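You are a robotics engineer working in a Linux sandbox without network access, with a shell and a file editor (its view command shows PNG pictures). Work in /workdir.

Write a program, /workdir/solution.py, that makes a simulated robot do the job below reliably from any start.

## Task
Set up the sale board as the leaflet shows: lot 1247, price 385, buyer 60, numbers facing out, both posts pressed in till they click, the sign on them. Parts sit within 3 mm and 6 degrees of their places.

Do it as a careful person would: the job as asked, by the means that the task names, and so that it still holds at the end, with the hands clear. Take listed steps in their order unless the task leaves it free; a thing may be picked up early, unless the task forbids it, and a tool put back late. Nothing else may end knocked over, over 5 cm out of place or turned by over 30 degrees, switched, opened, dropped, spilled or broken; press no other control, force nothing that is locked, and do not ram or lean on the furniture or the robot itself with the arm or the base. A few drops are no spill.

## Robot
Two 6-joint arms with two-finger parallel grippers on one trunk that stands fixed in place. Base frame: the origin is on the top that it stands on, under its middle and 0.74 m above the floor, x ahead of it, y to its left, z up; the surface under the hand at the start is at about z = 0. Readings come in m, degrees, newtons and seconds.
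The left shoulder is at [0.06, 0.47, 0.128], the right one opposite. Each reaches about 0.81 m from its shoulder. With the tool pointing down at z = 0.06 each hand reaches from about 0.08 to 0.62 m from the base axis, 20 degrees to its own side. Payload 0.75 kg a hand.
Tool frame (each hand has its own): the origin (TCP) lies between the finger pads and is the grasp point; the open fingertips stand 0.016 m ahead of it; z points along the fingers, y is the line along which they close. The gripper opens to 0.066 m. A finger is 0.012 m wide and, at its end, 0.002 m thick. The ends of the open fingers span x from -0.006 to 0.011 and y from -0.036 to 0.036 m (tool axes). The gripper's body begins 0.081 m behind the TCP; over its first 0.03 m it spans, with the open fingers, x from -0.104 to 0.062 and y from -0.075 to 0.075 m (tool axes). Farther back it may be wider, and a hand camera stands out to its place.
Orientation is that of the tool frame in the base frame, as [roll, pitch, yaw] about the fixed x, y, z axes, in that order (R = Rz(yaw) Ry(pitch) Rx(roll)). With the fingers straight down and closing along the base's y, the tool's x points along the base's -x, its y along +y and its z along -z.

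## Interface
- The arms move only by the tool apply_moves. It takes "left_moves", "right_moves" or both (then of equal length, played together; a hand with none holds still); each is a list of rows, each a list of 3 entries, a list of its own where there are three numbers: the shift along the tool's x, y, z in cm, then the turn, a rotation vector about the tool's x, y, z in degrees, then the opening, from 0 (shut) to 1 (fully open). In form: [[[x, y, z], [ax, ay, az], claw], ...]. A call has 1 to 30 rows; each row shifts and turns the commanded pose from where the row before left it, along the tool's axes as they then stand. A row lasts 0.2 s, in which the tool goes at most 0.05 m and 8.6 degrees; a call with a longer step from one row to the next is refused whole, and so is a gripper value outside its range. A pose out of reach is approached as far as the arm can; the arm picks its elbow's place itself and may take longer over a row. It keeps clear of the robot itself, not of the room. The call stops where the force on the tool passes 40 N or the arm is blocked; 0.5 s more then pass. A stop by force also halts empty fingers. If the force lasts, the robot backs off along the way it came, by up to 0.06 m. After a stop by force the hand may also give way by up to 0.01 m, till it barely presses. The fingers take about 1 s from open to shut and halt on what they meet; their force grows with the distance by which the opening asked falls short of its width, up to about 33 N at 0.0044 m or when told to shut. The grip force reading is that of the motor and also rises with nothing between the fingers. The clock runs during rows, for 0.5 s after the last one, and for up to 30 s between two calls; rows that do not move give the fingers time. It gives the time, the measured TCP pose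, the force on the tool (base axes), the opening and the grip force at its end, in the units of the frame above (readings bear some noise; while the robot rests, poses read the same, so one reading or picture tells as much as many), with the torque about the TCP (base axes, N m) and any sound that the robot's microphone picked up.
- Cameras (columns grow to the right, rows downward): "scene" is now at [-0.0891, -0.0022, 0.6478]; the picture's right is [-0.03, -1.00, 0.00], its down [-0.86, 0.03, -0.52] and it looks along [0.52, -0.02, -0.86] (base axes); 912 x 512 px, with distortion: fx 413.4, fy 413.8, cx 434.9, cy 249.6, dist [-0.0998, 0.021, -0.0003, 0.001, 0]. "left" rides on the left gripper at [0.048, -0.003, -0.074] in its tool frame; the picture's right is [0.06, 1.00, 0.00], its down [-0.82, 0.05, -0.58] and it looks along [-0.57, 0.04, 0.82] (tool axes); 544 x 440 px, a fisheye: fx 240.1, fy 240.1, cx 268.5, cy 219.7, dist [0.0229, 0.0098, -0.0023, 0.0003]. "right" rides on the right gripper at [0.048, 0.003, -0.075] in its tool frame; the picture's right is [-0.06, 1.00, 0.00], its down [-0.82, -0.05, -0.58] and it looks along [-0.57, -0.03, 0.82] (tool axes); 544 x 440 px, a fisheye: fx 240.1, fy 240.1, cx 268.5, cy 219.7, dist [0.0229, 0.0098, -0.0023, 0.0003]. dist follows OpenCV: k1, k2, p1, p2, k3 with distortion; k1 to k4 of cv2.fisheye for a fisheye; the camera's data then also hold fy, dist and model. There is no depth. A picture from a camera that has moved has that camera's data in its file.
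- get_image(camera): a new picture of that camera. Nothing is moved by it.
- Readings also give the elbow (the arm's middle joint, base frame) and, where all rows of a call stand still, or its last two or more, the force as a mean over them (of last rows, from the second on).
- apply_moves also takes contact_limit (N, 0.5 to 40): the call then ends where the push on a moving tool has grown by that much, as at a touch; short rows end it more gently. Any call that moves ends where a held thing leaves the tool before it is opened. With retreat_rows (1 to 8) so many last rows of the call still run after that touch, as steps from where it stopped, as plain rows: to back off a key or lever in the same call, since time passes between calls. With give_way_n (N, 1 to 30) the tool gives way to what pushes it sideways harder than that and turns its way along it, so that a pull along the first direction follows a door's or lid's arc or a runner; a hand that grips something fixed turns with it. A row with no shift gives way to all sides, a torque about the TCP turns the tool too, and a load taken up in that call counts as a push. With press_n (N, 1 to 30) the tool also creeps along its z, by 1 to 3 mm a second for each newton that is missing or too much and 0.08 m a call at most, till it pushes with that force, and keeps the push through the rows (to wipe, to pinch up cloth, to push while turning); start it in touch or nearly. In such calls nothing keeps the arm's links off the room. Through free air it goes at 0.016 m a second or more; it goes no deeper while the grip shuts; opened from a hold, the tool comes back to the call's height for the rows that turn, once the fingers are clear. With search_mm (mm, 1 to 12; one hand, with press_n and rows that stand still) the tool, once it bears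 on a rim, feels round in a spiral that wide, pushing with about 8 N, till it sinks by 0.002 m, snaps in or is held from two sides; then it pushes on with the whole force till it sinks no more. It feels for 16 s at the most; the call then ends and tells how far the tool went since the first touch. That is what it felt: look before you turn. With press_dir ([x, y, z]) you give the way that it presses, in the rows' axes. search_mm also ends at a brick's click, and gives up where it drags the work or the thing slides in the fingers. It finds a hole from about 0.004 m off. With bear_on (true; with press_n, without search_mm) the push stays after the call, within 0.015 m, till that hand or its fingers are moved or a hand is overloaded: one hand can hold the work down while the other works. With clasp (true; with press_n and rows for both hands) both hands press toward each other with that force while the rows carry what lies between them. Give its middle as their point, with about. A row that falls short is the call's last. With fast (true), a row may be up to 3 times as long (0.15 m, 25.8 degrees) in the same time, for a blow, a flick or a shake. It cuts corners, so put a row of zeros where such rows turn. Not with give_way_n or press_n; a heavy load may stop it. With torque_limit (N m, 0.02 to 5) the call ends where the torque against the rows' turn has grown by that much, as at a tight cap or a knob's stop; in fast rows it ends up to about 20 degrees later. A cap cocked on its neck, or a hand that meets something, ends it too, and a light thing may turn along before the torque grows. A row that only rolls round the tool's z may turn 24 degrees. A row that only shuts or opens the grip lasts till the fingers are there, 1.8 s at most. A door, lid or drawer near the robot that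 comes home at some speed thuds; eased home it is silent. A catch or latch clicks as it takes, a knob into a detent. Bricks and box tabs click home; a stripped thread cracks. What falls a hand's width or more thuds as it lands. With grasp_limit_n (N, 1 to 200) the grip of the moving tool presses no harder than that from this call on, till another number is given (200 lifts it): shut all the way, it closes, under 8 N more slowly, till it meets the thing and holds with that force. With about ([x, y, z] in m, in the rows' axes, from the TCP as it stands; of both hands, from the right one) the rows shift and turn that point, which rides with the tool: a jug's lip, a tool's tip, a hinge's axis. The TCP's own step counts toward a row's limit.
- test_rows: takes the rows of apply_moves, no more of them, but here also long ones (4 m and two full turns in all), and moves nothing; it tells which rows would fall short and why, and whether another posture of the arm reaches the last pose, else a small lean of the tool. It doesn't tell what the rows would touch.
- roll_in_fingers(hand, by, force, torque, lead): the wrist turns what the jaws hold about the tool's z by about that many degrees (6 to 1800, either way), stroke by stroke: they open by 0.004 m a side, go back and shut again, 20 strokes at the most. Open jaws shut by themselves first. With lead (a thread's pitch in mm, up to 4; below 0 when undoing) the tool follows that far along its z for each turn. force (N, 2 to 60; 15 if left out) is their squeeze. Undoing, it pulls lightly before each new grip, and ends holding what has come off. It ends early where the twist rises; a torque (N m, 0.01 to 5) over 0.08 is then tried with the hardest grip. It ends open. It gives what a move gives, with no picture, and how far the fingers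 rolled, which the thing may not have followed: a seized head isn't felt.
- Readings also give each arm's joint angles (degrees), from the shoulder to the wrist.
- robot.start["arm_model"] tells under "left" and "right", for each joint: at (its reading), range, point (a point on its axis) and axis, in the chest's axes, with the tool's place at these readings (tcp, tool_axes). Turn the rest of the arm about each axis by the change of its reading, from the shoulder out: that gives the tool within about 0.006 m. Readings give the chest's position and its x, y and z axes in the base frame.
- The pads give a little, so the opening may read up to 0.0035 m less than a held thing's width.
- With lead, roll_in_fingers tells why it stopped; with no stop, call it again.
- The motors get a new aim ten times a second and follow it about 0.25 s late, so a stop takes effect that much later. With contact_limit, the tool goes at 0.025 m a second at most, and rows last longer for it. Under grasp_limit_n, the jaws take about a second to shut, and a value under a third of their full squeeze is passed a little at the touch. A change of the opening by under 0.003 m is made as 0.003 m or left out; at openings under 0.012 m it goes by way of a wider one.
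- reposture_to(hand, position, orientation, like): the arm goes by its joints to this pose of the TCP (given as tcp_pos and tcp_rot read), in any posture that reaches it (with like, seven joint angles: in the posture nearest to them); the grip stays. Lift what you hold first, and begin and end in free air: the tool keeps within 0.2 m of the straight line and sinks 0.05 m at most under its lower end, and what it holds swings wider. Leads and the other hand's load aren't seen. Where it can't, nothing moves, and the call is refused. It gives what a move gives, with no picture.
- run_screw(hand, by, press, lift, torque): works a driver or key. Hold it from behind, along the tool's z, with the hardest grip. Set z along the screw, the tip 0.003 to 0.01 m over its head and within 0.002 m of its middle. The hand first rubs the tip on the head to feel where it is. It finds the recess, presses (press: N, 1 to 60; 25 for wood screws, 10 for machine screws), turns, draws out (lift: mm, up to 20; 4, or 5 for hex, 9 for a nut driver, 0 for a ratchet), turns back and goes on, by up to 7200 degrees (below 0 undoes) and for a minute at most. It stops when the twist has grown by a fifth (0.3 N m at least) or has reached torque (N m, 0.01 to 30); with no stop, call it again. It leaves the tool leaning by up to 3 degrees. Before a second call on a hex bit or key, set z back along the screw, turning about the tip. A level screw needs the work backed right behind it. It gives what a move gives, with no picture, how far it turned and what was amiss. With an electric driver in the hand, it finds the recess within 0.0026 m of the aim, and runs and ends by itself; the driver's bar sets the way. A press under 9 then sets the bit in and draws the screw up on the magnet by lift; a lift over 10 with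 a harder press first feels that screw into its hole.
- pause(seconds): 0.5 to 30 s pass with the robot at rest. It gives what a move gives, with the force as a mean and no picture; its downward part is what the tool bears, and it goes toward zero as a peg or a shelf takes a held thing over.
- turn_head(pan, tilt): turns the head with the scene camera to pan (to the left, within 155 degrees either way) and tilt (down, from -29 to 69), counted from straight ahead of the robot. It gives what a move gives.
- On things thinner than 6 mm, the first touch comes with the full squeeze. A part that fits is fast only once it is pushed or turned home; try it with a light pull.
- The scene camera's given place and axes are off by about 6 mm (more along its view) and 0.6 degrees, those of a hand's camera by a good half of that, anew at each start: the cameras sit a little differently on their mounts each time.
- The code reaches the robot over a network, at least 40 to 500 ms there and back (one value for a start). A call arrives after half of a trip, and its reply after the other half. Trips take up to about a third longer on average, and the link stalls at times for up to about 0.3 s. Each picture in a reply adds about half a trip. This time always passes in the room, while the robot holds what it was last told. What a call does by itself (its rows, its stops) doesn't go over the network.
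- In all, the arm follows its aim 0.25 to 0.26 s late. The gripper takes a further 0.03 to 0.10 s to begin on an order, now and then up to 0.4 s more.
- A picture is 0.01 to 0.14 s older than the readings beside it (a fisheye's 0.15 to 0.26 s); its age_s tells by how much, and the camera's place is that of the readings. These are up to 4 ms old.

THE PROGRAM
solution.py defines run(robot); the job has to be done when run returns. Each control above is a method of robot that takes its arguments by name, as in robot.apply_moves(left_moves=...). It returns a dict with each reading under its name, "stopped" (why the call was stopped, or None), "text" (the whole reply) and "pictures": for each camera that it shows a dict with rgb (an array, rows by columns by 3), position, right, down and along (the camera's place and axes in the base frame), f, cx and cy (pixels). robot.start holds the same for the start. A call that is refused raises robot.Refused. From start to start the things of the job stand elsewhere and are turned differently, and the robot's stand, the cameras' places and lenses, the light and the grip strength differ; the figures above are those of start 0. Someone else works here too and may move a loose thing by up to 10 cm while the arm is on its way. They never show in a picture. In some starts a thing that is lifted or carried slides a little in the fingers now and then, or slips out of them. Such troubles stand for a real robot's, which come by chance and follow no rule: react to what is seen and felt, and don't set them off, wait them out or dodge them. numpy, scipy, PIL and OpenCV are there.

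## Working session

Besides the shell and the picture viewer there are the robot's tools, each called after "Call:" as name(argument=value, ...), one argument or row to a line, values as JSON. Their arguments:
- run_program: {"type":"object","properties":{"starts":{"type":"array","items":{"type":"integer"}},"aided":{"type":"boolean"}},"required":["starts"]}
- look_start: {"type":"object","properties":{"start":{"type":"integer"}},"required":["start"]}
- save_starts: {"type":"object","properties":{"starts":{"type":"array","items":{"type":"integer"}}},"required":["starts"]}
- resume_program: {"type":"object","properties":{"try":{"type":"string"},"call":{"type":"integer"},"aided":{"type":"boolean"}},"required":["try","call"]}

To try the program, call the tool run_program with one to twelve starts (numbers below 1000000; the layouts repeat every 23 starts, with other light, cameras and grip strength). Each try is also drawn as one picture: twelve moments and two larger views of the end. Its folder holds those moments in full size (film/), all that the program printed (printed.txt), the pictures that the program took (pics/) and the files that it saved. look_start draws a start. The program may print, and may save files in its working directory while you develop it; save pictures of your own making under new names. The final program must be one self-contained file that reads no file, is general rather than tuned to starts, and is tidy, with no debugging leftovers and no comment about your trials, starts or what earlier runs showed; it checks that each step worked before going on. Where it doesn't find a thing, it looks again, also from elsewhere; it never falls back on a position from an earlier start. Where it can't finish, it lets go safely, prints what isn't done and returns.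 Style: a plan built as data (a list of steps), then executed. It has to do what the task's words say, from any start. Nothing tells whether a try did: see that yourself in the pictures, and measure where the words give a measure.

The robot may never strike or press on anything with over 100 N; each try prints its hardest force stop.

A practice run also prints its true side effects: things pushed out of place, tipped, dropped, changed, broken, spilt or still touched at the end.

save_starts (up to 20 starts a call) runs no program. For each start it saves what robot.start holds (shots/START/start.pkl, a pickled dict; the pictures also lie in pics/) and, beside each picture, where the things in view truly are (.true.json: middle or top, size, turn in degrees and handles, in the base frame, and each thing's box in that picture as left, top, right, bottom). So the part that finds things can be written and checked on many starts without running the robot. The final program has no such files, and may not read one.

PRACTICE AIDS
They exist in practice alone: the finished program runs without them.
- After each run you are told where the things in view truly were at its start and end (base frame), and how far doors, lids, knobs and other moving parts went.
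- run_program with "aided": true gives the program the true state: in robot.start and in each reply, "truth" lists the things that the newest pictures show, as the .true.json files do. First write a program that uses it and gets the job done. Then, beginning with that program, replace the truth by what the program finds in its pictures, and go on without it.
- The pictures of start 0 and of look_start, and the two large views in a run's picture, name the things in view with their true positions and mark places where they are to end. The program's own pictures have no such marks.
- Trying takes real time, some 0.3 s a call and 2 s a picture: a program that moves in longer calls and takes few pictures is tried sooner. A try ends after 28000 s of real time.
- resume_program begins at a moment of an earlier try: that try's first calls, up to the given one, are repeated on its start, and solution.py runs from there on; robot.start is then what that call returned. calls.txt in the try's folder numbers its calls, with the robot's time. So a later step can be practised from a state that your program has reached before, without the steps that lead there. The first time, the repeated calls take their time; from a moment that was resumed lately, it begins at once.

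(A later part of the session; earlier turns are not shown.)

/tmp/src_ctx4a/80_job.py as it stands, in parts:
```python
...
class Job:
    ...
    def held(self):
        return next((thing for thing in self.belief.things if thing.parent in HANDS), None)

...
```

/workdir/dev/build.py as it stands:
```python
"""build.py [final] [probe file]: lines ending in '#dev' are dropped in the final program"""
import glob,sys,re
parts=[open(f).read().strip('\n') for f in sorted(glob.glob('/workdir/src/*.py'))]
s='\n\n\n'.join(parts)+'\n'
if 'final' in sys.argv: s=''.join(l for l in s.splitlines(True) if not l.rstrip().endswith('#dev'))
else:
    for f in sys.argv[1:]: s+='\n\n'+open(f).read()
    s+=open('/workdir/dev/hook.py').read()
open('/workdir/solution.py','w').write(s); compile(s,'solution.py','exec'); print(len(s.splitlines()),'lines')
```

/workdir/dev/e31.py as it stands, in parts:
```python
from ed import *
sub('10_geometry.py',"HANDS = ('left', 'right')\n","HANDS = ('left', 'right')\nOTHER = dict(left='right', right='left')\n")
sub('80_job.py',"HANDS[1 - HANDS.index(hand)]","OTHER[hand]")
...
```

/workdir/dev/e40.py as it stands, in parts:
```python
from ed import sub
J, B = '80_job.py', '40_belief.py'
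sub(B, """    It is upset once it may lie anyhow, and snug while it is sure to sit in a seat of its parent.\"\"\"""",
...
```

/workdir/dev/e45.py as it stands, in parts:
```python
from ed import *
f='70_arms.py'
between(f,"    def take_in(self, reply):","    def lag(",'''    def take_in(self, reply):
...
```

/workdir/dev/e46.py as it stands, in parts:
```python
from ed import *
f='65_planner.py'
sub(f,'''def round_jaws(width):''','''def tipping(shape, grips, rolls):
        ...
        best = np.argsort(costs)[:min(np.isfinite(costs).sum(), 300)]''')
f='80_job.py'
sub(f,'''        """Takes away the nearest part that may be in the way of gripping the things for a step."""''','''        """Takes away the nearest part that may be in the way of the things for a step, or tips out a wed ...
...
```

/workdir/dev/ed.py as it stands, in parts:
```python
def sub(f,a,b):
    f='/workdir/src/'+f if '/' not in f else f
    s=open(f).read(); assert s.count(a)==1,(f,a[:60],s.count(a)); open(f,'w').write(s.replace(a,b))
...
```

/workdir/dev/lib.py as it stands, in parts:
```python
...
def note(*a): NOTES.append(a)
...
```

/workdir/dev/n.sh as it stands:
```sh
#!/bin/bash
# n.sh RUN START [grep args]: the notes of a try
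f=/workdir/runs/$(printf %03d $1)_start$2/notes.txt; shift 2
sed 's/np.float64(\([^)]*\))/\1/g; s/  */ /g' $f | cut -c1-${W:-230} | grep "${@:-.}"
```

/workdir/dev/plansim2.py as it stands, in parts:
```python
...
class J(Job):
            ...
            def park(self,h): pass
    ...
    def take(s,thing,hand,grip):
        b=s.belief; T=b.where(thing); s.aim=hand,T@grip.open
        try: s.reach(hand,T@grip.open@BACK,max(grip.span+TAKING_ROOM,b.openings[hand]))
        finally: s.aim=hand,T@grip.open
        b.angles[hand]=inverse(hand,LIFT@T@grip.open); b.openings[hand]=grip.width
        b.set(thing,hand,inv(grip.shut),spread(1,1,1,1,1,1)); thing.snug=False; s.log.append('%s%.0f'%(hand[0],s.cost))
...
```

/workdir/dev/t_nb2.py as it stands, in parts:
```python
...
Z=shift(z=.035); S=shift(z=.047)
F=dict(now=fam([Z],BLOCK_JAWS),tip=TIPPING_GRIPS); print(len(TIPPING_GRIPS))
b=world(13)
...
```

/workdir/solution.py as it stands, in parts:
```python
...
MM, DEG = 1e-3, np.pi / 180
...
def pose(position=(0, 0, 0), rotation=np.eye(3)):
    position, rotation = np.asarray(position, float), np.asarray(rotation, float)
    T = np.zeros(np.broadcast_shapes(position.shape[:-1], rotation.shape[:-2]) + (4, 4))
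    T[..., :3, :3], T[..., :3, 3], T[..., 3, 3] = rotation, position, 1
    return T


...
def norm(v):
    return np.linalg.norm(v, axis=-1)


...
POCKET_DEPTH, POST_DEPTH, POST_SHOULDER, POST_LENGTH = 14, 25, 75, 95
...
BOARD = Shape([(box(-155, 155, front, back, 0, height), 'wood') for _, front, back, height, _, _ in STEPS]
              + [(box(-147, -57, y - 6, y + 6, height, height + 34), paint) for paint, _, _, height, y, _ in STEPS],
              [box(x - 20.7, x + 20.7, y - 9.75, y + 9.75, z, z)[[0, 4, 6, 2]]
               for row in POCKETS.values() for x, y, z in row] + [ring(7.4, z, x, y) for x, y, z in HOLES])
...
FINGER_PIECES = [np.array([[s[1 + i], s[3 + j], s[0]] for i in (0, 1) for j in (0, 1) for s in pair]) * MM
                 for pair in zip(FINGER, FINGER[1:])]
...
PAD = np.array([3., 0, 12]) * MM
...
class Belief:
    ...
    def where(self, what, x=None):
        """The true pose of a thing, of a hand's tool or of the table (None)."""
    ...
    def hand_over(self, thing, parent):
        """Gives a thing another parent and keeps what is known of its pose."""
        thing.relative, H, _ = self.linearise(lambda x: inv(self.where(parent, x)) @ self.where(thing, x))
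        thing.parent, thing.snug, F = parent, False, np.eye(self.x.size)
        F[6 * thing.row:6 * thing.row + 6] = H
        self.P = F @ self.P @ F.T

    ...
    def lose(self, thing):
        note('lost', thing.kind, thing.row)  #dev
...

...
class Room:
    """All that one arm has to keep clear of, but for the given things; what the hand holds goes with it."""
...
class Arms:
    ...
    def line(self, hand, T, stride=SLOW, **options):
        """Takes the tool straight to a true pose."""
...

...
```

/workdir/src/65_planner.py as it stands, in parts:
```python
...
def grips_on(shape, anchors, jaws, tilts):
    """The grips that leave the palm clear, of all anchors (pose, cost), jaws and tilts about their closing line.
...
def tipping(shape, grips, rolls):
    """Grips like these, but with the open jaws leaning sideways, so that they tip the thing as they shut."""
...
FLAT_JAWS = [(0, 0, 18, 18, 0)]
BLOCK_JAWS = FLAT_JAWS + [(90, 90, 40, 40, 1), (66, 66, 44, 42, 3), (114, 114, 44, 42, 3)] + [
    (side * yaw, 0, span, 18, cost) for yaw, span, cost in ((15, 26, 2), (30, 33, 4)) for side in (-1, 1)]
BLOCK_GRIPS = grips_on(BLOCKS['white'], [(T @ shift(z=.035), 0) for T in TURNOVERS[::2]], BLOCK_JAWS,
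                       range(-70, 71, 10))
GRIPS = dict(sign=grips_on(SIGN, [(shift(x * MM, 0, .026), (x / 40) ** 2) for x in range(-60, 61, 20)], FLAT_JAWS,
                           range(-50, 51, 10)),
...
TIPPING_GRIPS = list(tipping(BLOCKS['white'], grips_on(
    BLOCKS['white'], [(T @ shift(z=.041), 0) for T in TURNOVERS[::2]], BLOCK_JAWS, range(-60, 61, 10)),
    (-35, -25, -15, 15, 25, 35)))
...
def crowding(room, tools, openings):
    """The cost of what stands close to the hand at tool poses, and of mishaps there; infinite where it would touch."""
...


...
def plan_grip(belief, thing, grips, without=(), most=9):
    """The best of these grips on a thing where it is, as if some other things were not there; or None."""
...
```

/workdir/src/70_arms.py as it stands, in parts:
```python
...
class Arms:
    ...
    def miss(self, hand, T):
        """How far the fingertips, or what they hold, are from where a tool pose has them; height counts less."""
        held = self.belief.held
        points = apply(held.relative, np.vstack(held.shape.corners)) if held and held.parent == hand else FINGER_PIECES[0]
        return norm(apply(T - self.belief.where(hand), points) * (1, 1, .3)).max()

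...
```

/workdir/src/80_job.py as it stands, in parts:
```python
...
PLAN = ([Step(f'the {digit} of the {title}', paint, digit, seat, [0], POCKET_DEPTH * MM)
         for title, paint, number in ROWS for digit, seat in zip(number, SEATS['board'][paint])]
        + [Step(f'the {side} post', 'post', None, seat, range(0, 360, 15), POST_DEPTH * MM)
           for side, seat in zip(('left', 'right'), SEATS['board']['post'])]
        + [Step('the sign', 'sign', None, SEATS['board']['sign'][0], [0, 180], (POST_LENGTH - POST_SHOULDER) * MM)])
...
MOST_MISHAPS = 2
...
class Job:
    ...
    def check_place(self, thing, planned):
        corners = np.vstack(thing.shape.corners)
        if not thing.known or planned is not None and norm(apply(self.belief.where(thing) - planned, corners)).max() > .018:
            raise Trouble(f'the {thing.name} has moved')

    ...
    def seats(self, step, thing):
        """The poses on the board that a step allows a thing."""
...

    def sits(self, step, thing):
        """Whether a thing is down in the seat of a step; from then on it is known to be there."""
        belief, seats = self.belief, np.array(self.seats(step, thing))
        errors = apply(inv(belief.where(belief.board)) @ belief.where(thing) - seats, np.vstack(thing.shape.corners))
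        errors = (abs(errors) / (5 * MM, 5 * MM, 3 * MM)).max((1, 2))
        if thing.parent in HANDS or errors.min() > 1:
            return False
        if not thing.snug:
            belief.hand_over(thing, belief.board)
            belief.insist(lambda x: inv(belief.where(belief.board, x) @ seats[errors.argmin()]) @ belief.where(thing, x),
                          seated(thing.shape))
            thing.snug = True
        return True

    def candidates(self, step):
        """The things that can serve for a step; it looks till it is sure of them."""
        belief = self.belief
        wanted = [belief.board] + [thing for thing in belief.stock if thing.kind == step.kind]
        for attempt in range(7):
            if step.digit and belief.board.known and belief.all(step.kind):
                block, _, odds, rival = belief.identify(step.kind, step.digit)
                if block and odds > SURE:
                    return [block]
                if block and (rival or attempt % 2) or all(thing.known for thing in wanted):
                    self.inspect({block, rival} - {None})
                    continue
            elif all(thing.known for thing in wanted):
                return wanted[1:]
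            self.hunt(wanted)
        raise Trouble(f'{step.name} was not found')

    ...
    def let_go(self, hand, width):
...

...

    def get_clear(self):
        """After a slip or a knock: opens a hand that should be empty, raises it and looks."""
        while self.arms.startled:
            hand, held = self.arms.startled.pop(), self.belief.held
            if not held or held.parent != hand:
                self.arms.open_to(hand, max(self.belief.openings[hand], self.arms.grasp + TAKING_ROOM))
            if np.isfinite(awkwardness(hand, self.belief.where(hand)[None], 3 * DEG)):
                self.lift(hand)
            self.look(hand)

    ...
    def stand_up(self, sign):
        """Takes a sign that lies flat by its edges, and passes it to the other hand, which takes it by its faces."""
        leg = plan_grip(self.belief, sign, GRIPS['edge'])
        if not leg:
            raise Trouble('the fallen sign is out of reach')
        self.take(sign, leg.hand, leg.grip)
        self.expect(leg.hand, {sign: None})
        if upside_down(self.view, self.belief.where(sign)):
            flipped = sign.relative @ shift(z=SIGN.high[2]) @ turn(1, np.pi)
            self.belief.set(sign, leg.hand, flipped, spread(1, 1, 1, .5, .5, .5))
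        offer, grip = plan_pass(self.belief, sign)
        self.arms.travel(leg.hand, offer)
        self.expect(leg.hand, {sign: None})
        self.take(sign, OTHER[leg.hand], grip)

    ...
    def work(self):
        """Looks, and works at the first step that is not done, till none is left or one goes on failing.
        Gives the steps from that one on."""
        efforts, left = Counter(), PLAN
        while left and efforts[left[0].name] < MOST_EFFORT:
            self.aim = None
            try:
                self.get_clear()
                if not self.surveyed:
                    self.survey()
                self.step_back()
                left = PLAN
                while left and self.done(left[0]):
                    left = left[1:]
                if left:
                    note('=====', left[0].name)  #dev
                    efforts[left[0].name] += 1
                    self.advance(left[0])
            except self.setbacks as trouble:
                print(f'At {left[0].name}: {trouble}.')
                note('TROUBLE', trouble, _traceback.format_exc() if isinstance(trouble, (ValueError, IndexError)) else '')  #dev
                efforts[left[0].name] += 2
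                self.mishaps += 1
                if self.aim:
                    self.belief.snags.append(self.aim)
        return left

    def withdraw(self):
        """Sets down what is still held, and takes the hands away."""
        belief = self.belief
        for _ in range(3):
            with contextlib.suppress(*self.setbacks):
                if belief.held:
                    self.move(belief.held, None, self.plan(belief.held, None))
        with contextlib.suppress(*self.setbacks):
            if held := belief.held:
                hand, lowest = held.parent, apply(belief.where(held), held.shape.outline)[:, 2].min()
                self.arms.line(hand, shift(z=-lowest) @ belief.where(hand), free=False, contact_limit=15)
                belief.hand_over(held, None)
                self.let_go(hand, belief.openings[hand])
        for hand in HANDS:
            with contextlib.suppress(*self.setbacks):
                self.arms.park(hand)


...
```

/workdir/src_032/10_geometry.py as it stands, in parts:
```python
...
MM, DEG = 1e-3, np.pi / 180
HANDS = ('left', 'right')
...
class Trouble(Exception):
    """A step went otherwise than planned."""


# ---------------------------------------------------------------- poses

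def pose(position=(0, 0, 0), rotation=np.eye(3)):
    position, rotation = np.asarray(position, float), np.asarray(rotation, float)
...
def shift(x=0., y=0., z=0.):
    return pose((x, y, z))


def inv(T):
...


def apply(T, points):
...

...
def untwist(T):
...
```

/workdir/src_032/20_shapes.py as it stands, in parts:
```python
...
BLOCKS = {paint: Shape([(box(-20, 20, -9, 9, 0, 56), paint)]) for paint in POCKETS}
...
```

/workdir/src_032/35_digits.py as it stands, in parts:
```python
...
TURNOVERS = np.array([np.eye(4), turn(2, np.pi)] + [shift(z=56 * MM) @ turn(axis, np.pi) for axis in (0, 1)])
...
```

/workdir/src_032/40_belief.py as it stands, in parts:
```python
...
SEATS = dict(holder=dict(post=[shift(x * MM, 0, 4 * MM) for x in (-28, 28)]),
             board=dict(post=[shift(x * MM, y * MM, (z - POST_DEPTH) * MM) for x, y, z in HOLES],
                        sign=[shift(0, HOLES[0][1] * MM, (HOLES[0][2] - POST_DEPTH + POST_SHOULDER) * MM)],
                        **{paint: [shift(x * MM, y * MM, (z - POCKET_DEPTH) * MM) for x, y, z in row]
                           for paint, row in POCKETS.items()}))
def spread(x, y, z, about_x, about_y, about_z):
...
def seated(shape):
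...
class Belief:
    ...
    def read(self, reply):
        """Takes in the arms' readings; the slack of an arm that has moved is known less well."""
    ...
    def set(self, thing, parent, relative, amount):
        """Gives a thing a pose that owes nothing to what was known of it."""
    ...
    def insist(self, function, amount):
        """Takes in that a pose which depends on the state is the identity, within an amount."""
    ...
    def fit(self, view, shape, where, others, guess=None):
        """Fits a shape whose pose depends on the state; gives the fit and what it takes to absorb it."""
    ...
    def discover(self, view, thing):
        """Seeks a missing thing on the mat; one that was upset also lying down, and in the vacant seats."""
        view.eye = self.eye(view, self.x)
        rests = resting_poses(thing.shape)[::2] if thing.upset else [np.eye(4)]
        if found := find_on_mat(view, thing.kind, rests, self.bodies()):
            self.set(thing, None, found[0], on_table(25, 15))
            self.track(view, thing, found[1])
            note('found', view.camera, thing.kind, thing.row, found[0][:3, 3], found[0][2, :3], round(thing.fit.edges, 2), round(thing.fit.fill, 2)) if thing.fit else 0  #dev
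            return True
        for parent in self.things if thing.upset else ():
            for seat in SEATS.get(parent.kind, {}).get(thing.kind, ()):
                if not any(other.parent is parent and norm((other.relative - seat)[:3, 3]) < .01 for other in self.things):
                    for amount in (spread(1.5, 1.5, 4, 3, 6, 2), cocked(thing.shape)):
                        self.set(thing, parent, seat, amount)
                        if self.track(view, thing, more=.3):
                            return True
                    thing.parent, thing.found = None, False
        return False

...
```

```bash
cd /workdir; cat > dev/p_tip.py <<'EOF'
PLAN[:] = PLAN[:4]
_advance, _tipped = Job.advance, []


def _tipping(self, step):
    if step.name not in _tipped and not self.belief.held:
        _tipped.append(step.name)
        thing = self.candidates(step)[0]
        for hand in HANDS:
            self.arms.park(hand)
        roll = (15, 25, 35, 25)[len(_tipped) - 1]
        jaws = BLOCK_JAWS[1:] if len(_tipped) == 4 else BLOCK_JAWS
        grips = list(tipping(BLOCKS['white'], grips_on(BLOCKS['white'], [(T @ shift(z=.041), 0) for T in TURNOVERS[::2]], jaws, range(-60, 61, 10)), (-roll, roll)))
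        leg = plan_grip(self.belief, thing, grips, most=30)
        note('TIP', roll, leg and (leg.hand, leg.grip.span, leg.grip.width, leg.cost))
        if leg:
            self.take(thing, leg.hand, leg.grip)
            note('TIPPED', untwist(inv(thing.relative) @ inv(leg.grip.shut)) * np.repeat([1000, 1 / DEG], 3), thing.fit and (thing.fit.count, thing.fit.edges))
            return
    return _advance(self, step)
Job.advance = _tipping
EOF
python dev/build.py dev/p_tip.py
```

```text
2175 lines
```

Call:
run_program(
  starts=[0,7,13,19],
  aided=true,
)

```text
start 0: the program ran to its end; ended at 321 s after 165 calls; force stops 0; side effects: none; picture: runs/034_start0/film.png
truly, at the start (base frame, m): stepped board middle [0.318, -0.094, 0.066], turned -90.0 degrees; figure three block middle [0.132, -0.076, 0.028], turned 142.0 degrees; figure one block middle [0.024, 0.105, 0.028], turned -144.0 degrees; figure zero block middle [0.242, 0.221, 0.028], turned 148.0 degrees; figure seven block middle [0.555, 0.131, 0.028], turned -82.0 degrees; figure five block middle [0.134, 0.121, 0.028], turned 92.0 degrees; figure four block middle [0.503, -0.132, 0.028], turned 8.0 degrees; figure six block middle [0.222, -0.466, 0.028], turned 2.0 degrees; figure eight block middle [0.173, -0.315, 0.028], turned 134.0 degrees; figure two block middle [0.355, -0.308, 0.028], turned 17.0 degrees; red sign middle [0.365, 0.381, 0.025], turned 151.0 degrees; brass post middle [0.443, -0.434, 0.052], turned -106.0 degrees; brass post middle [0.427, -0.487, 0.052], turned -106.0 degrees; post holder middle [0.435, -0.46, 0.012], turned -106.0 degrees; outer cheek middle [0.362, 0.653, 0.015], turned -90.0 degrees; leaflet middle [0.605, -0.39, 0.133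], turned -86.0 degrees
truly, at the end (base frame, m): stepped board middle [0.318, -0.094, 0.066], turned -90.0 degrees; figure three block middle [0.132, -0.076, 0.028], turned 142.0 degrees; figure one block middle [0.35, -0.071, 0.112], turned -89.0 degrees; figure zero block middle [0.242, 0.221, 0.028], turned 148.0 degrees; figure seven block middle [0.35, -0.215, 0.112], turned -89.0 degrees; figure five block middle [0.134, 0.121, 0.028], turned 92.0 degrees; figure four block middle [0.35, -0.167, 0.112], turned -90.0 degrees; figure six block middle [0.222, -0.466, 0.028], turned 2.0 degrees; figure eight block middle [0.173, -0.315, 0.028], turned 134.0 degrees; figure two block middle [0.349, -0.119, 0.112], turned -90.0 degrees; red sign middle [0.365, 0.381, 0.025], turned 151.0 degrees; brass post middle [0.443, -0.434, 0.052], turned -106.0 degrees; brass post middle [0.427, -0.487, 0.052], turned -106.0 degrees; dome nut middle [0.135, 0.585, 0.011], turned -56.0 degrees; post holder middle [0.435, -0.46, 0.012], turned -106.0 degrees; middle cheek middle [0.265, 0.659, 0.014], turned -90.0 degrees
The sale board is set up.
calls 166 pictures 61 t 320.6 cpu 51

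start 7: the program ran to its end; ended at 489 s after 222 calls; force stops 0; side effects: none; picture: runs/034_start7/film.png
truly, at the start (base frame, m): stepped board middle [0.296, -0.059, 0.066], turned -90.0 degrees; figure three block middle [0.371, 0.334, 0.028], turned -42.0 degrees; figure one block middle [0.141, 0.26, 0.028], turned 124.0 degrees; figure zero block middle [0.272, 0.18, 0.028], turned -73.0 degrees; figure seven block middle [0.484, -0.08, 0.028], turned 142.0 degrees; figure five block middle [0.254, 0.381, 0.028], turned 144.0 degrees; figure four block middle [0.156, -0.097, 0.028], turned 74.0 degrees; figure six block middle [0.167, -0.302, 0.028], turned 19.0 degrees; figure eight block middle [0.278, -0.255, 0.028], turned 60.0 degrees; figure two block middle [0.31, -0.484, 0.028], turned -115.0 degrees; red sign middle [0.523, 0.232, 0.025], turned -66.0 degrees; brass post middle [0.377, -0.383, 0.052], turned -88.0 degrees; brass post middle [0.379, -0.439, 0.052], turned -88.0 degrees; post holder middle [0.378, -0.411, 0.012], turned -88.0 degrees; leaflet middle [0.577, -0.384, 0.133], turned -91.0 degrees; figure nine block middle [0.305, 0.273, 0.028], turned -87.0 degrees
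truly, at the end (base frame, m): stepped board middle [0.296, -0.059, 0.066], turned -90.0 degrees; figure three block middle [0.371, 0.334, 0.028], turned -42.0 degrees; figure one block middle [0.327, -0.035, 0.112], turned -89.0 degrees; figure zero block middle [0.272, 0.18, 0.028], turned -73.0 degrees; figure seven block middle [0.328, -0.18, 0.112], turned -89.0 degrees; figure five block middle [0.254, 0.381, 0.028], turned 144.0 degrees; figure four block middle [0.328, -0.131, 0.112], turned -89.0 degrees; figure six block middle [0.167, -0.302, 0.028], turned 19.0 degrees; figure eight block middle [0.278, -0.255, 0.028], turned 60.0 degrees; figure two block middle [0.327, -0.084, 0.112], turned -90.0 degrees; red sign middle [0.523, 0.232, 0.025], turned -66.0 degrees; brass post middle [0.377, -0.383, 0.052], turned -88.0 degrees; brass post middle [0.379, -0.439, 0.052], turned -88.0 degrees; post holder middle [0.378, -0.411, 0.012], turned -88.0 degrees; figure nine block middle [0.305, 0.273, 0.028], turned -87.0 degrees; dome nut middle [0.135, 0.635, 0.011], turned -56.0 degrees
At the 4 of the lot: the white block does not show where it should.
At the 7 of the lot: the white block does not show where it should.
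At the 7 of the lot: the white block does not show where it should.
The sale board is set up.
calls 223 pictures 84 t 488.6 cpu 77

start 13: the program ran to its end; ended at 494 s after 227 calls; force stops 0; side effects: none; picture: runs/034_start13/film.png
truly, at the start (base frame, m): stepped board middle [0.299, -0.084, 0.066], turned -88.0 degrees; figure three block middle [0.364, 0.197, 0.028], turned -92.0 degrees; figure one block middle [0.294, 0.325, 0.028], turned -91.0 degrees; figure zero block middle [0.187, 0.304, 0.028], turned 93.0 degrees; figure seven block middle [0.142, 0.178, 0.028], turned -167.0 degrees; figure five block middle [0.305, 0.134, 0.028], turned 95.0 degrees; figure four block middle [0.167, -0.348, 0.028], turned 148.0 degrees; figure six block middle [0.215, -0.288, 0.028], turned 90.0 degrees; figure eight block middle [0.481, -0.187, 0.028], turned 32.0 degrees; figure two block middle [0.127, -0.168, 0.028], turned 140.0 degrees; red sign middle [0.52, 0.198, 0.025], turned -79.0 degrees; brass post middle [0.297, -0.303, 0.052], turned -77.0 degrees; brass post middle [0.31, -0.357, 0.052], turned -77.0 degrees; post holder middle [0.304, -0.33, 0.012], turned -77.0 degrees; middle cheek middle [0.265, 0.659, 0.014], turned -90.0 degrees; outer cheek middle [0.362, 0.653, 0.015], turned -90.0 degrees
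truly, at the end (base frame, m): stepped board middle [0.299, -0.084, 0.066], turned -88.0 degrees; figure three block middle [0.364, 0.197, 0.028], turned -92.0 degrees; figure one block middle [0.33, -0.06, 0.112], turned -88.0 degrees; figure zero block middle [0.187, 0.304, 0.028], turned 93.0 degrees; figure seven block middle [0.335, -0.204, 0.112], turned -88.0 degrees; figure five block middle [0.305, 0.134, 0.028], turned 95.0 degrees; figure four block middle [0.333, -0.156, 0.112], turned -88.0 degrees; figure six block middle [0.215, -0.288, 0.028], turned 90.0 degrees; figure eight block middle [0.481, -0.187, 0.028], turned 32.0 degrees; figure two block middle [0.331, -0.109, 0.112], turned -88.0 degrees; red sign middle [0.52, 0.198, 0.025], turned -79.0 degrees; brass post middle [0.297, -0.303, 0.052], turned -77.0 degrees; brass post middle [0.31, -0.357, 0.052], turned -77.0 degrees; post holder middle [0.304, -0.33, 0.012], turned -77.0 degrees; dome nut middle [0.135, 0.585, 0.011], turned -56.0 degrees; middle cheek middle [0.265, 0.659, 0.014], turned -90.0 degrees
At the 4 of the lot: the white block does not show where it should.
At the 4 of the lot: the white block does not show where it should.
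The sale board is set up.
calls 228 pictures 82 t 493.7 cpu 74

start 19: the program ran to its end; ended at 485 s after 121 calls; force stops 0; side effects: none; picture: runs/034_start19/film.png
truly, at the start (base frame, m): stepped board middle [0.293, -0.074, 0.066], turned 177.0 degrees; figure three block middle [0.565, 0.082, 0.028], turned 15.0 degrees; figure one block middle [0.277, 0.152, 0.028], turned 20.0 degrees; figure zero block middle [0.274, 0.078, 0.028], turned 24.0 degrees; figure seven block middle [0.222, 0.333, 0.028], turned -19.0 degrees; figure five block middle [0.148, 0.363, 0.028], turned -160.0 degrees; figure four block middle [0.207, -0.246, 0.028], turned 42.0 degrees; figure six block middle [0.386, -0.214, 0.028], turned -161.0 degrees; figure eight block middle [0.323, -0.519, 0.028], turned -136.0 degrees; figure two block middle [0.36, -0.437, 0.028], turned 32.0 degrees; red sign middle [0.382, 0.292, 0.025], turned -87.0 degrees; brass post middle [0.206, -0.344, 0.052], turned -117.0 degrees; brass post middle [0.18, -0.394, 0.052], turned -117.0 degrees; post holder middle [0.193, -0.369, 0.012], turned -117.0 degrees; outer cheek middle [0.362, 0.653, 0.015], turned -90.0 degrees; plate rest middle [0.315, 0.655, 0.006], turned -90.0 degrees
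truly, at the end (base frame, m): stepped board middle [0.293, -0.074, 0.066], turned 177.0 degrees; figure three block middle [0.565, 0.082, 0.028], turned 15.0 degrees; figure one block middle [0.314, -0.107, 0.112], turned 177.0 degrees; figure zero block middle [0.274, 0.078, 0.028], turned 24.0 degrees; figure seven block middle [0.222, 0.333, 0.028], turned -19.0 degrees; figure five block middle [0.148, 0.363, 0.028], turned -160.0 degrees; figure four block middle [0.234, -0.472, 0.009], turned -91.0 degrees; figure six block middle [0.386, -0.214, 0.028], turned -161.0 degrees; figure eight block middle [0.323, -0.519, 0.028], turned -136.0 degrees; figure two block middle [0.267, -0.105, 0.112], turned 177.0 degrees; red sign middle [0.382, 0.292, 0.025], turned -87.0 degrees; brass post middle [0.206, -0.344, 0.052], turned -117.0 degrees; brass post middle [0.18, -0.394, 0.052], turned -117.0 degrees; post holder middle [0.193, -0.369, 0.012], turned -117.0 degrees; dome nut middle [0.135, 0.585, 0.011], turned -56.0 degrees; middle cheek middle [0.265, 0.658, 0.014], turned -90.0 degrees
At the 4 of the lot: there is no way on for the white block.
At the 4 of the lot: there is no way on for the white block.
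At the 4 of the lot: there is no way on for the white block.
At the 4 of the lot: there is no way on for the white block.
At the 4 of the lot: there is no way on for the white block.
At the 4 of the lot: there is no way on for the white block.
At the 4 of the lot: there is no way on for the white block.
At the 4 of the lot: there is no way on for the white block.
At the 4 of the lot: there is no way on for the white block.
At the 4 of the lot: there is no way on for the white block.
Not done: the 4 of the lot, the 7 of the lot.
calls 122 pictures 51 t 485.4 cpu 303
```

```bash
cd /workdir/dev; for s in 0 7 13 19; do echo == $s; ./n.sh 34 $s -E 'TIP|TROUBLE|shut|slid|lost|found (left|right)|heard|stopped' | head -40; done
```

```text
== 0
[10 t=25.1] found right white 18 [ 0.5 -0.13 0. ] [0. 0. 1.] 0.66 0.74
[12 t=29.9] TIP 15 ('left', 0.029989298625139695, 0.018000000000000002, 9.412870383347522)
[19 t=44.0] shut white 16.8 for 18.0
[21 t=45.6] TIPPED [ 0.54 0.31 -0.84 0.36 0.44 0.47] (80, 0.8605769230833704)
[37 t=82.4] TIP 25 ('right', 0.04917955212144849, 0.04, 12.531845677397154)
[42 t=95.8] shut white 39.5 for 40.0
[44 t=97.4] TIPPED [ 0.01 0.21 0.76 -0.09 -0.02 0.01] (91, 0.2806652806816915)
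[69 t=149.9] shut white 16.8 for 18.0
[84 t=177.4] TIP 35 None
[96 t=197.5] shut white 16.8 for 18.0
[115 t=229.8] TIP 25 ('left', 0.03003181574285598, 0.018000000000000002, 13.465566738656385)
[123 t=244.1] shut white 16.9 for 18.0
[125 t=246.0] TIPPED [ 0.65 -0.45 -1.48 -0.59 0.2 0.36] (83, 0.9019863236748367)
[150 t=296.5] shut white 16.8 for 18.0
== 7
[12 t=41.0] TIP 15 ('left', 0.028223828353309117, 0.018000000000000002, 8.775308449549817)
[19 t=54.3] shut white 17.0 for 18.0
[21 t=56.1] TIPPED [ 0.02 -0.16 -0.31 -0.43 -0.08 1.02] (81, 0.7884494664236449)
[36 t=89.1] TIP 25 ('right', 0.0502293236270987, 0.04, 13.428269176580026)
[46 t=107.8] shut white 43.2 for 40.0
[48 t=109.4] TIPPED [-1.28 -3.3 6.42 -0.91 2.54 2.19] (99, 0.5876019074055537)
[70 t=157.6] shut white 16.7 for 18.0
[86 t=187.1] TIP 35 ('right', 0.038025657366401074, 0.018000000000000002, 20.113740058431222)
[92 t=202.7] shut white 16.7 for 18.0
[94 t=204.6] TIPPED [ 3.94 -0.37 -3.34 -0.52 -0.99 0.42] (101, 0.814800710844009)
[102 t=226.9] TROUBLE the white block does not show where it should 
[120 t=268.0] shut white 16.7 for 18.0
[135 t=297.8] TIP 25 ('left', 0.04917955212144849, 0.04, 12.67931275635393)
[144 t=317.1] shut white 42.5 for 40.0
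[146 t=319.1] TIPPED [-0.08 0.3 -2.15 -0.09 0.13 0.07] (84, 0.5109890110189959)
[150 t=335.4] TROUBLE the white block does not show where it should 
[154 t=351.3] TROUBLE the white block does not show where it should 
[173 t=395.7] shut white 16.7 for 18.0
[194 t=443.8] shut white 16.7 for 18.0
== 13
[12 t=31.4] TIP 15 ('left', 0.029287361816514052, 0.018000000000000002, 8.71222589687623)
[18 t=45.1] shut white 17.0 for 18.0
[20 t=46.9] TIPPED [-1.29 0.02 -1.98 -0.04 0.3 0.07] (91, 0.8377880184363585)
[37 t=82.4] shut white 16.7 for 18.0
[62 t=127.4] TIP 25 ('right', 0.03741292847356782, 0.018000000000000002, 12.40552158862528)
[68 t=143.3] shut white 17.0 for 18.0
[70 t=144.9] TIPPED [-3.18 -0.92 -1.32 -1.3 1.4 -1.09] (100, 0.8998611111147896)
[90 t=192.3] shut white 16.7 for 18.0
[109 t=227.3] TIP 35 ('right', 0.05221137181932699, 0.042, 24.936141162933133)
[122 t=254.3] shut white 47.4 for 42.0
[124 t=256.1] TIPPED [ 0.08 0.37 0.7 -0. 0.13 0.14] (106, 0.20172955975922627)
[129 t=275.2] TROUBLE the white block does not show where it should 
[133 t=290.4] TROUBLE the white block does not show where it should 
[164 t=357.7] shut white 16.7 for 18.0
[183 t=401.1] TIP 25 ('left', 0.05022932362709869, 0.04, 13.47176847785303)
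[190 t=416.2] shut white 39.4 for 40.0
[192 t=418.0] TIPPED [-0.62 -0.8 -1.33 -0.62 0.72 -0.59] (118, 0.5888928957824557)
[211 t=463.0] shut white 16.7 for 18.0
== 19
[14 t=39.5] TIP 15 ('left', 0.028223828353309128, 0.018000000000000002, 8.741766266154027)
[21 t=54.6] shut white 17.3 for 18.0
[23 t=56.2] TIPPED [-0.27 0.15 -1.02 0.07 0.17 0.32] (82, 0.9272497897445766)
[42 t=95.2] shut white 16.9 for 18.0
[59 t=121.2] TIP 25 ('right', 0.03729274012359686, 0.018000000000000002, 12.0786002486906)
[64 t=135.6] shut white 16.9 for 18.0
[66 t=137.3] TIPPED [ 0.42 -0.15 -0.9 -0.21 0.06 0.13] (86, 0.9172093023272986)
[83 t=174.0] shut white 16.9 for 18.0
[98 t=200.9] TIP 35 ('right', 0.052936501286087394, 0.042, 17.683526711241683)
[103 t=215.2] shut white 39.2 for 42.0
[105 t=216.9] slid -5.0
[105 t=216.9] TIPPED [ 5.67 12.17 -2.5 17.74 -8.85 0.78] (67, 0.7174129353258148)
[107 t=224.6] TROUBLE there is no way on for the white block 
[108 t=224.6] TROUBLE there is no way on for the white block 
[109 t=224.6] TROUBLE there is no way on for the white block 
[110 t=224.6] TROUBLE there is no way on for the white block 
[111 t=224.6] TROUBLE there is no way on for the white block 
[112 t=224.6] TROUBLE there is no way on for the white block 
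[113 t=224.6] TROUBLE there is no way on for the white block 
[114 t=224.6] TROUBLE there is no way on for the white block 
[115 t=224.6] TROUBLE there is no way on for the white block 
[116 t=224.6] TROUBLE there is no way on for the white block 
```

```bash
cd /workdir/dev; cat ed.py; cat > e47.py <<'EOF'
from ed import *
sub('65_planner','''BLOCK_JAWS = FLAT_JAWS + [(90, 90, 40, 40, 1), (66, 66, 44, 42, 3), (114, 114, 44, 42, 3)] + [
    (side * yaw, 0, span, 18, cost) for yaw, span, cost in ((15, 26, 2), (30, 33, 4)) for side in (-1, 1)]
BLOCK_GRIPS = grips_on(BLOCKS['white'], [(T @ shift(z=.035), 0) for T in TURNOVERS[::2]], BLOCK_JAWS,
                       range(-70, 71, 10))
''','''WIDE_JAWS = [(90, 90, 40, 40, 1), (66, 66, 44, 42, 3), (114, 114, 44, 42, 3)]
SKEW_JAWS = [(side * yaw, 0, span, 18, cost) for yaw, span, cost in ((15, 26, 2), (30, 33, 4)) for side in (-1, 1)]
BLOCK_GRIPS = grips_on(BLOCKS['white'], [(T @ shift(z=.035), 0) for T in TURNOVERS[::2]],
                       FLAT_JAWS + WIDE_JAWS + SKEW_JAWS, range(-70, 71, 10))
''')
sub('65_planner',"TURNOVERS[::2]], BLOCK_JAWS, range(-60, 61, 10)),","TURNOVERS[::2]], FLAT_JAWS + SKEW_JAWS, range(-60, 61, 10)),")
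EOF
python e47.py; sed -i "s/now=fam(\[Z\],BLOCK_JAWS)/now=BLOCK_GRIPS/" t_nb2.py; OMP_NUM_THREADS=1 timeout 500 python t_nb2.py
```

```text
def sub(f,a,b):
    f='/workdir/src/'+f if '/' not in f else f
    s=open(f).read(); assert s.count(a)==1,(f,a[:60],s.count(a)); open(f,'w').write(s.replace(a,b))
def between(f,a,z,b):
    """replaces from a up to (not including) z"""
    f='/workdir/src/'+f if '/' not in f else f
    s=open(f).read(); assert s.count(a)==1,(f,a[:60],s.count(a)); i=s.index(a); j=s.index(z,i+1) if z else len(s); open(f,'w').write(s[:i]+b+s[j:])
2328
base {'now': 0.62, 'tip': 0.94} any 0.9375
 fails now [(88, 132), (90, 143), (91, 133), (91, 136), (92, 131), (93, 141), (94, 141), (95, 135), (97, 141), (98, 139), (100, 135), (101, 131), (103, 138), (104, 149), (105, 142), (106, 136), (106, 136), (106, 136), (106, 142), (107, 140), (107, 141), (108, 136), (108, 146), (109, 132), (109, 137), (110, 133), (110, 139), (110, 139), (110, 141), (111, 131)]
 fails all [(101, 131), (109, 132), (110, 133), (110, 139), (111, 131)]Traceback (most recent call last):
  File "/workdir/dev/e47.py", line 2, in <module>
    sub('65_planner','''BLOCK_JAWS = FLAT_JAWS + [(90, 90, 40, 40, 1), (66, 66, 44, 42, 3), (114, 114, 44, 42, 3)] + [
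    ~~~^^^^^^^^^^^^^^^^^^^^^^^^^^^^^^^^^^^^^^^^^^^^^^^^^^^^^^^^^^^^^^^^^^^^^^^^^^^^^^^^^^^^^^^^^^^^^^^^^^^^^^^^^^^^^^^
        (side * yaw, 0, span, 18, cost) for yaw, span, cost in ((15, 26, 2), (30, 33, 4)) for side in (-1, 1)]
        ^^^^^^^^^^^^^^^^^^^^^^^^^^^^^^^^^^^^^^^^^^^^^^^^^^^^^^^^^^^^^^^^^^^^^^^^^^^^^^^^^^^^^^^^^^^^^^^^^^^^^^
    ...<5 lines>...
                           FLAT_JAWS + WIDE_JAWS + SKEW_JAWS, range(-70, 71, 10))
                           ^^^^^^^^^^^^^^^^^^^^^^^^^^^^^^^^^^^^^^^^^^^^^^^^^^^^^^
    ''')
    ^^^^
  File "/workdir/dev/ed.py", line 3, in sub
    s=open(f).read(); assert s.count(a)==1,(f,a[:60],s.count(a)); open(f,'w').write(s.replace(a,b))
      ~~~~^^^
FileNotFoundError: [Errno 2] No such file or directory: '/workdir/src/65_planner'
```

```bash
cd /workdir/dev; sed -i "s/'65_planner'/'65_planner.py'/" e47.py; python e47.py && OMP_NUM_THREADS=1 timeout 500 python t_nb2.py
```

```text
1560
base {'now': 0.62, 'tip': 0.84} any 0.8375
 fails now [(88, 132), (90, 143), (91, 133), (91, 136), (92, 131), (93, 141), (94, 141), (95, 135), (97, 141), (98, 139), (100, 135), (101, 131), (103, 138), (104, 149), (105, 142), (106, 136), (106, 136), (106, 136), (106, 142), (107, 140), (107, 141), (108, 136), (108, 146), (109, 132), (109, 137), (110, 133), (110, 139), (110, 139), (110, 141), (111, 131)]
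 fails all [(88, 132), (92, 131), (93, 141), (95, 135), (98, 139), (101, 131), (106, 136), (107, 141), (109, 132), (110, 133), (110, 139), (110, 141), (111, 131)]
```

```bash
cd /workdir/dev; cat > e48.py <<'EOF'
from ed import *
sub('10_geometry.py','''    """A step went otherwise than planned."""
''','''    """A step went otherwise than planned."""


class Missing(Trouble):
    """A long search for a thing was in vain."""
''')
sub('80_job.py',"raise Trouble(f'{step.name} was not found')","raise Missing(f'{step.name} was not found')")
sub('80_job.py',"efforts[left[0].name] += 2\n","efforts[left[0].name] += 10 if isinstance(trouble, Missing) else 2\n")
sub('80_job.py','''    def get_clear(self):''','''    def set_down(self, thing):
        """With no better place for it: lowers a held thing till it rests on something, and lets go."""
        belief, hand = self.belief, thing.parent
        lowest = apply(belief.where(thing), thing.shape.outline)[:, 2].min()
        self.arms.line(hand, shift(z=-lowest) @ belief.where(hand), free=False, contact_limit=15)
        belief.lose(thing)
        self.let_go(hand, belief.openings[hand])

    def get_clear(self):''')
sub('80_job.py','''        if not leg:
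            raise Trouble(f'there is no way on for the {thing.name}')''','''        if not leg:
            if thing.parent in HANDS and self.mishaps > 2 * MOST_MISHAPS:
                self.set_down(thing)
            raise Trouble(f'there is no way on for the {thing.name}')''')
sub('80_job.py','''            if held := belief.held:
                hand, lowest = held.parent, apply(belief.where(held), held.shape.outline)[:, 2].min()
                self.arms.line(hand, shift(z=-lowest) @ belief.where(hand), free=False, contact_limit=15)
                belief.hand_over(held, None)
                self.let_go(hand, belief.openings[hand])
''','''            if belief.held:
                self.set_down(belief.held)
''')
EOF
python e48.py; cd ..; python dev/build.py final; awk 'length>120{print FILENAME": "FNR": "length": "$0}' solution.py; python -m pyflakes solution.py 2>&1 | head; python -m pycodestyle --max-line-length=120 solution.py 2>&1 | head -30
```

```text
2060 lines
solution.py: 907: 121:             return [(spread(.7, .7, 8, .3, .3, .3),), (spread(6, .5, 9, 1, 15, 1), self.where(thing.parent) @ pose(PAD))]
solution.py: 951: 123:                 if not any(other.parent is parent and norm((other.relative - seat)[:3, 3]) < .01 for other in self.things):
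solution.py: 1147: 123:     for (anchor, extra), (yaw, square, span, width, cost), half, tilt in itertools.product(anchors, jaws, (0, 180), tilts):
solution.py: 1363: 121:             efforts[hand][reached] += crowding(Room(belief, hand), start @ opened[reached], np.full(reached.sum(), .026))
solution.py: 1366: 123:         return np.array([norm(np.maximum(abs(apply(inv(T), points)) - BOARD.high, 0)[:, :2]).min() for points in outlines])
solution.py: 1523: 122:         points = apply(held.relative, np.vstack(held.shape.corners)) if held and held.parent == hand else FINGER_PIECES[0]
solution.py: 1665: 124:         if not thing.known or planned is not None and norm(apply(self.belief.where(thing) - planned, corners)).max() > .018:
solution.py: 1695: 121:             belief.insist(lambda x: inv(belief.where(belief.board, x) @ seats[errors.argmin()]) @ belief.where(thing, x),
solution.py: 1720: 125:             thing = self.placed[step.name] = next((thing for thing in self.candidates(step) if self.sits(step, thing)), None)
solution.py: 1832: 121:         belief.insist(lambda x: pose(-PAD) @ inv(belief.where(hand, x)) @ belief.where(thing, x) @ grip.shut @ pose(PAD),
solution.py: 1926: 126:         over_shoulder = apply(inv(belief.where(post)) @ belief.where(hand), FINGER_PIECES[0])[:, 2].min() - POST_SHOULDER * MM
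python3.13: No module named pyflakes
python3.13: No module named pycodestyle
```

```bash
cd /workdir/dev; cat > e49.py <<'EOF'
from ed import *
sub('40_belief.py',"""            return [(spread(.7, .7, 8, .3, .3, .3),), (spread(6, .5, 9, 1, 15, 1), self.where(thing.parent) @ pose(PAD))]
""","""            pads = self.where(thing.parent) @ pose(PAD)
            return [(spread(.7, .7, 8, .3, .3, .3),), (spread(6, .5, 9, 1, 15, 1), pads)]
""")
sub('40_belief.py',"""            for seat in SEATS.get(parent.kind, {}).get(thing.kind, ()):
                if not any(other.parent is parent and norm((other.relative - seat)[:3, 3]) < .01 for other in self.things):
""","""            taken = [other.relative for other in self.things if other.parent is parent]
            for seat in SEATS.get(parent.kind, {}).get(thing.kind, ()):
                if not any(norm((place - seat)[:3, 3]) < .01 for place in taken):
""")
sub('65_planner.py',"""    for (anchor, extra), (yaw, square, span, width, cost), half, tilt in itertools.product(anchors, jaws, (0, 180), tilts):
""","""    for (anchor, extra), jaw, half, tilt in itertools.product(anchors, jaws, (0, 180), tilts):
        yaw, square, span, width, cost = jaw
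""")
sub('65_planner.py',"""            efforts[hand][reached] += crowding(Room(belief, hand), start @ opened[reached], np.full(reached.sum(), .026))
""","""            openings = np.full(reached.sum(), .026)
            efforts[hand][reached] += crowding(Room(belief, hand), start @ opened[reached], openings)
""")
sub('65_planner.py',"""        return np.array([norm(np.maximum(abs(apply(inv(T), points)) - BOARD.high, 0)[:, :2]).min() for points in outlines])
""","""        beyond = [np.maximum(abs(apply(inv(T), points)) - BOARD.high, 0) for points in outlines]
        return np.array([norm(offsets[:, :2]).min() for offsets in beyond])
""")
sub('70_arms.py',"""        held = self.belief.held
        points = apply(held.relative, np.vstack(held.shape.corners)) if held and held.parent == hand else FINGER_PIECES[0]
""","""        held, points = self.belief.held, FINGER_PIECES[0]
        if held and held.parent == hand:
            points = apply(held.relative, np.vstack(held.shape.corners))
""")
sub('80_job.py',"""        corners = np.vstack(thing.shape.corners)
        if not thing.known or planned is not None and norm(apply(self.belief.where(thing) - planned, corners)).max() > .018:
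""","""        change = self.belief.where(thing) - planned if thing.known and planned is not None else np.zeros((4, 4))
        if not thing.known or norm(apply(change, np.vstack(thing.shape.corners))).max() > .018:
""")
sub('80_job.py',"""            belief.hand_over(thing, belief.board)
            belief.insist(lambda x: inv(belief.where(belief.board, x) @ seats[errors.argmin()]) @ belief.where(thing, x),
                          seated(thing.shape))
""","""            seat = seats[errors.argmin()]
            belief.hand_over(thing, belief.board)
            belief.insist(lambda x: inv(belief.where(belief.board, x) @ seat) @ belief.where(thing, x),
                          seated(thing.shape))
""")
sub('80_job.py',"""            thing = self.placed[step.name] = next((thing for thing in self.candidates(step) if self.sits(step, thing)), None)
""","""            sitting = (thing for thing in self.candidates(step) if self.sits(step, thing))
            thing = self.placed[step.name] = next(sitting, None)
""")
sub('80_job.py',"""        belief.insist(lambda x: pose(-PAD) @ inv(belief.where(hand, x)) @ belief.where(thing, x) @ grip.shut @ pose(PAD),
""","""        belief.insist(lambda x: inv(belief.where(hand, x) @ pose(PAD)) @ belief.where(thing, x) @ grip.shut @ pose(PAD),
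""")
sub('80_job.py',"""        over_shoulder = apply(inv(belief.where(post)) @ belief.where(hand), FINGER_PIECES[0])[:, 2].min() - POST_SHOULDER * MM
        on_shoulder = shift(z=-over_shoulder) @ belief.where(hand)
""","""        fingertips = apply(inv(belief.where(post)) @ belief.where(hand), FINGER_PIECES[0])[:, 2].min()
        on_shoulder = shift(z=POST_SHOULDER * MM - fingertips) @ belief.where(hand)
""")
EOF
python e49.py; cd ..; python dev/build.py final; awk 'length>120{print FNR": "length": "$0}' solution.py
cat > dev/lint.py <<'EOF'
import ast,re,builtins,collections
s=open('/workdir/solution.py').read(); t=ast.parse(s)
loads=collections.Counter(); 
for n in ast.walk(t):
    if isinstance(n,ast.Name) and isinstance(n.ctx,ast.Load): loads[n.id]+=1
    if isinstance(n,ast.Attribute) and isinstance(n.ctx,ast.Load): loads['.'+n.attr]+=1
for n in t.body:
    names=[n.name] if isinstance(n,(ast.FunctionDef,ast.ClassDef)) else [x.id for x in ast.walk(n) if isinstance(x,ast.Name) and isinstance(x.ctx,ast.Store)] if isinstance(n,ast.Assign) else [a.asname or a.name for a in n.names] if isinstance(n,(ast.Import,ast.ImportFrom)) else []
    for x in names:
        if not loads[x] and x not in('_','run'): print('unused global',x)
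for n in ast.walk(t):
    if isinstance(n,ast.ClassDef):
        for f in n.body:
            if isinstance(f,ast.FunctionDef) and not loads['.'+f.name] and not f.name.startswith('__'): print('unused method',n.name,f.name)
    if isinstance(n,ast.Attribute) and isinstance(n.ctx,ast.Store) and not loads['.'+n.attr]: print('unused attr',n.attr,n.lineno)
    if isinstance(n,ast.FunctionDef):
        st={x.id for x in ast.walk(n) if isinstance(x,ast.Name) and isinstance(x.ctx,ast.Store)}|{a.arg for a in n.args.args}
        ld={x.id for x in ast.walk(n) if isinstance(x,ast.Name) and isinstance(x.ctx,ast.Load)}
        for x in st-ld-{'_','self'}: print('unused local',n.name,x)
defined={x.id for x in ast.walk(t) if isinstance(x,ast.Name) and isinstance(x.ctx,ast.Store)}|{n.name for n in ast.walk(t) if isinstance(n,(ast.FunctionDef,ast.ClassDef))}|{a.arg for a in ast.walk(t) if isinstance(a,ast.arg)}|{a.asname or a.name for a in ast.walk(t) if isinstance(a,ast.alias)}|{h.name for h in ast.walk(t) if isinstance(h,ast.ExceptHandler)}|set(dir(builtins))
print('undefined',[k for k in loads if k[0]!='.' and k not in defined])
print([l for l in s.splitlines() if re.search(r'note\(|open\(|#dev|truth|trial|start \d',l)])
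EOF
python dev/lint.py
```

```text
2068 lines
undefined []
[]
```

```bash
cd /workdir
rm -rf src_035; cp -r src src_035; python dev/build.py
```

```text
2171 lines
```

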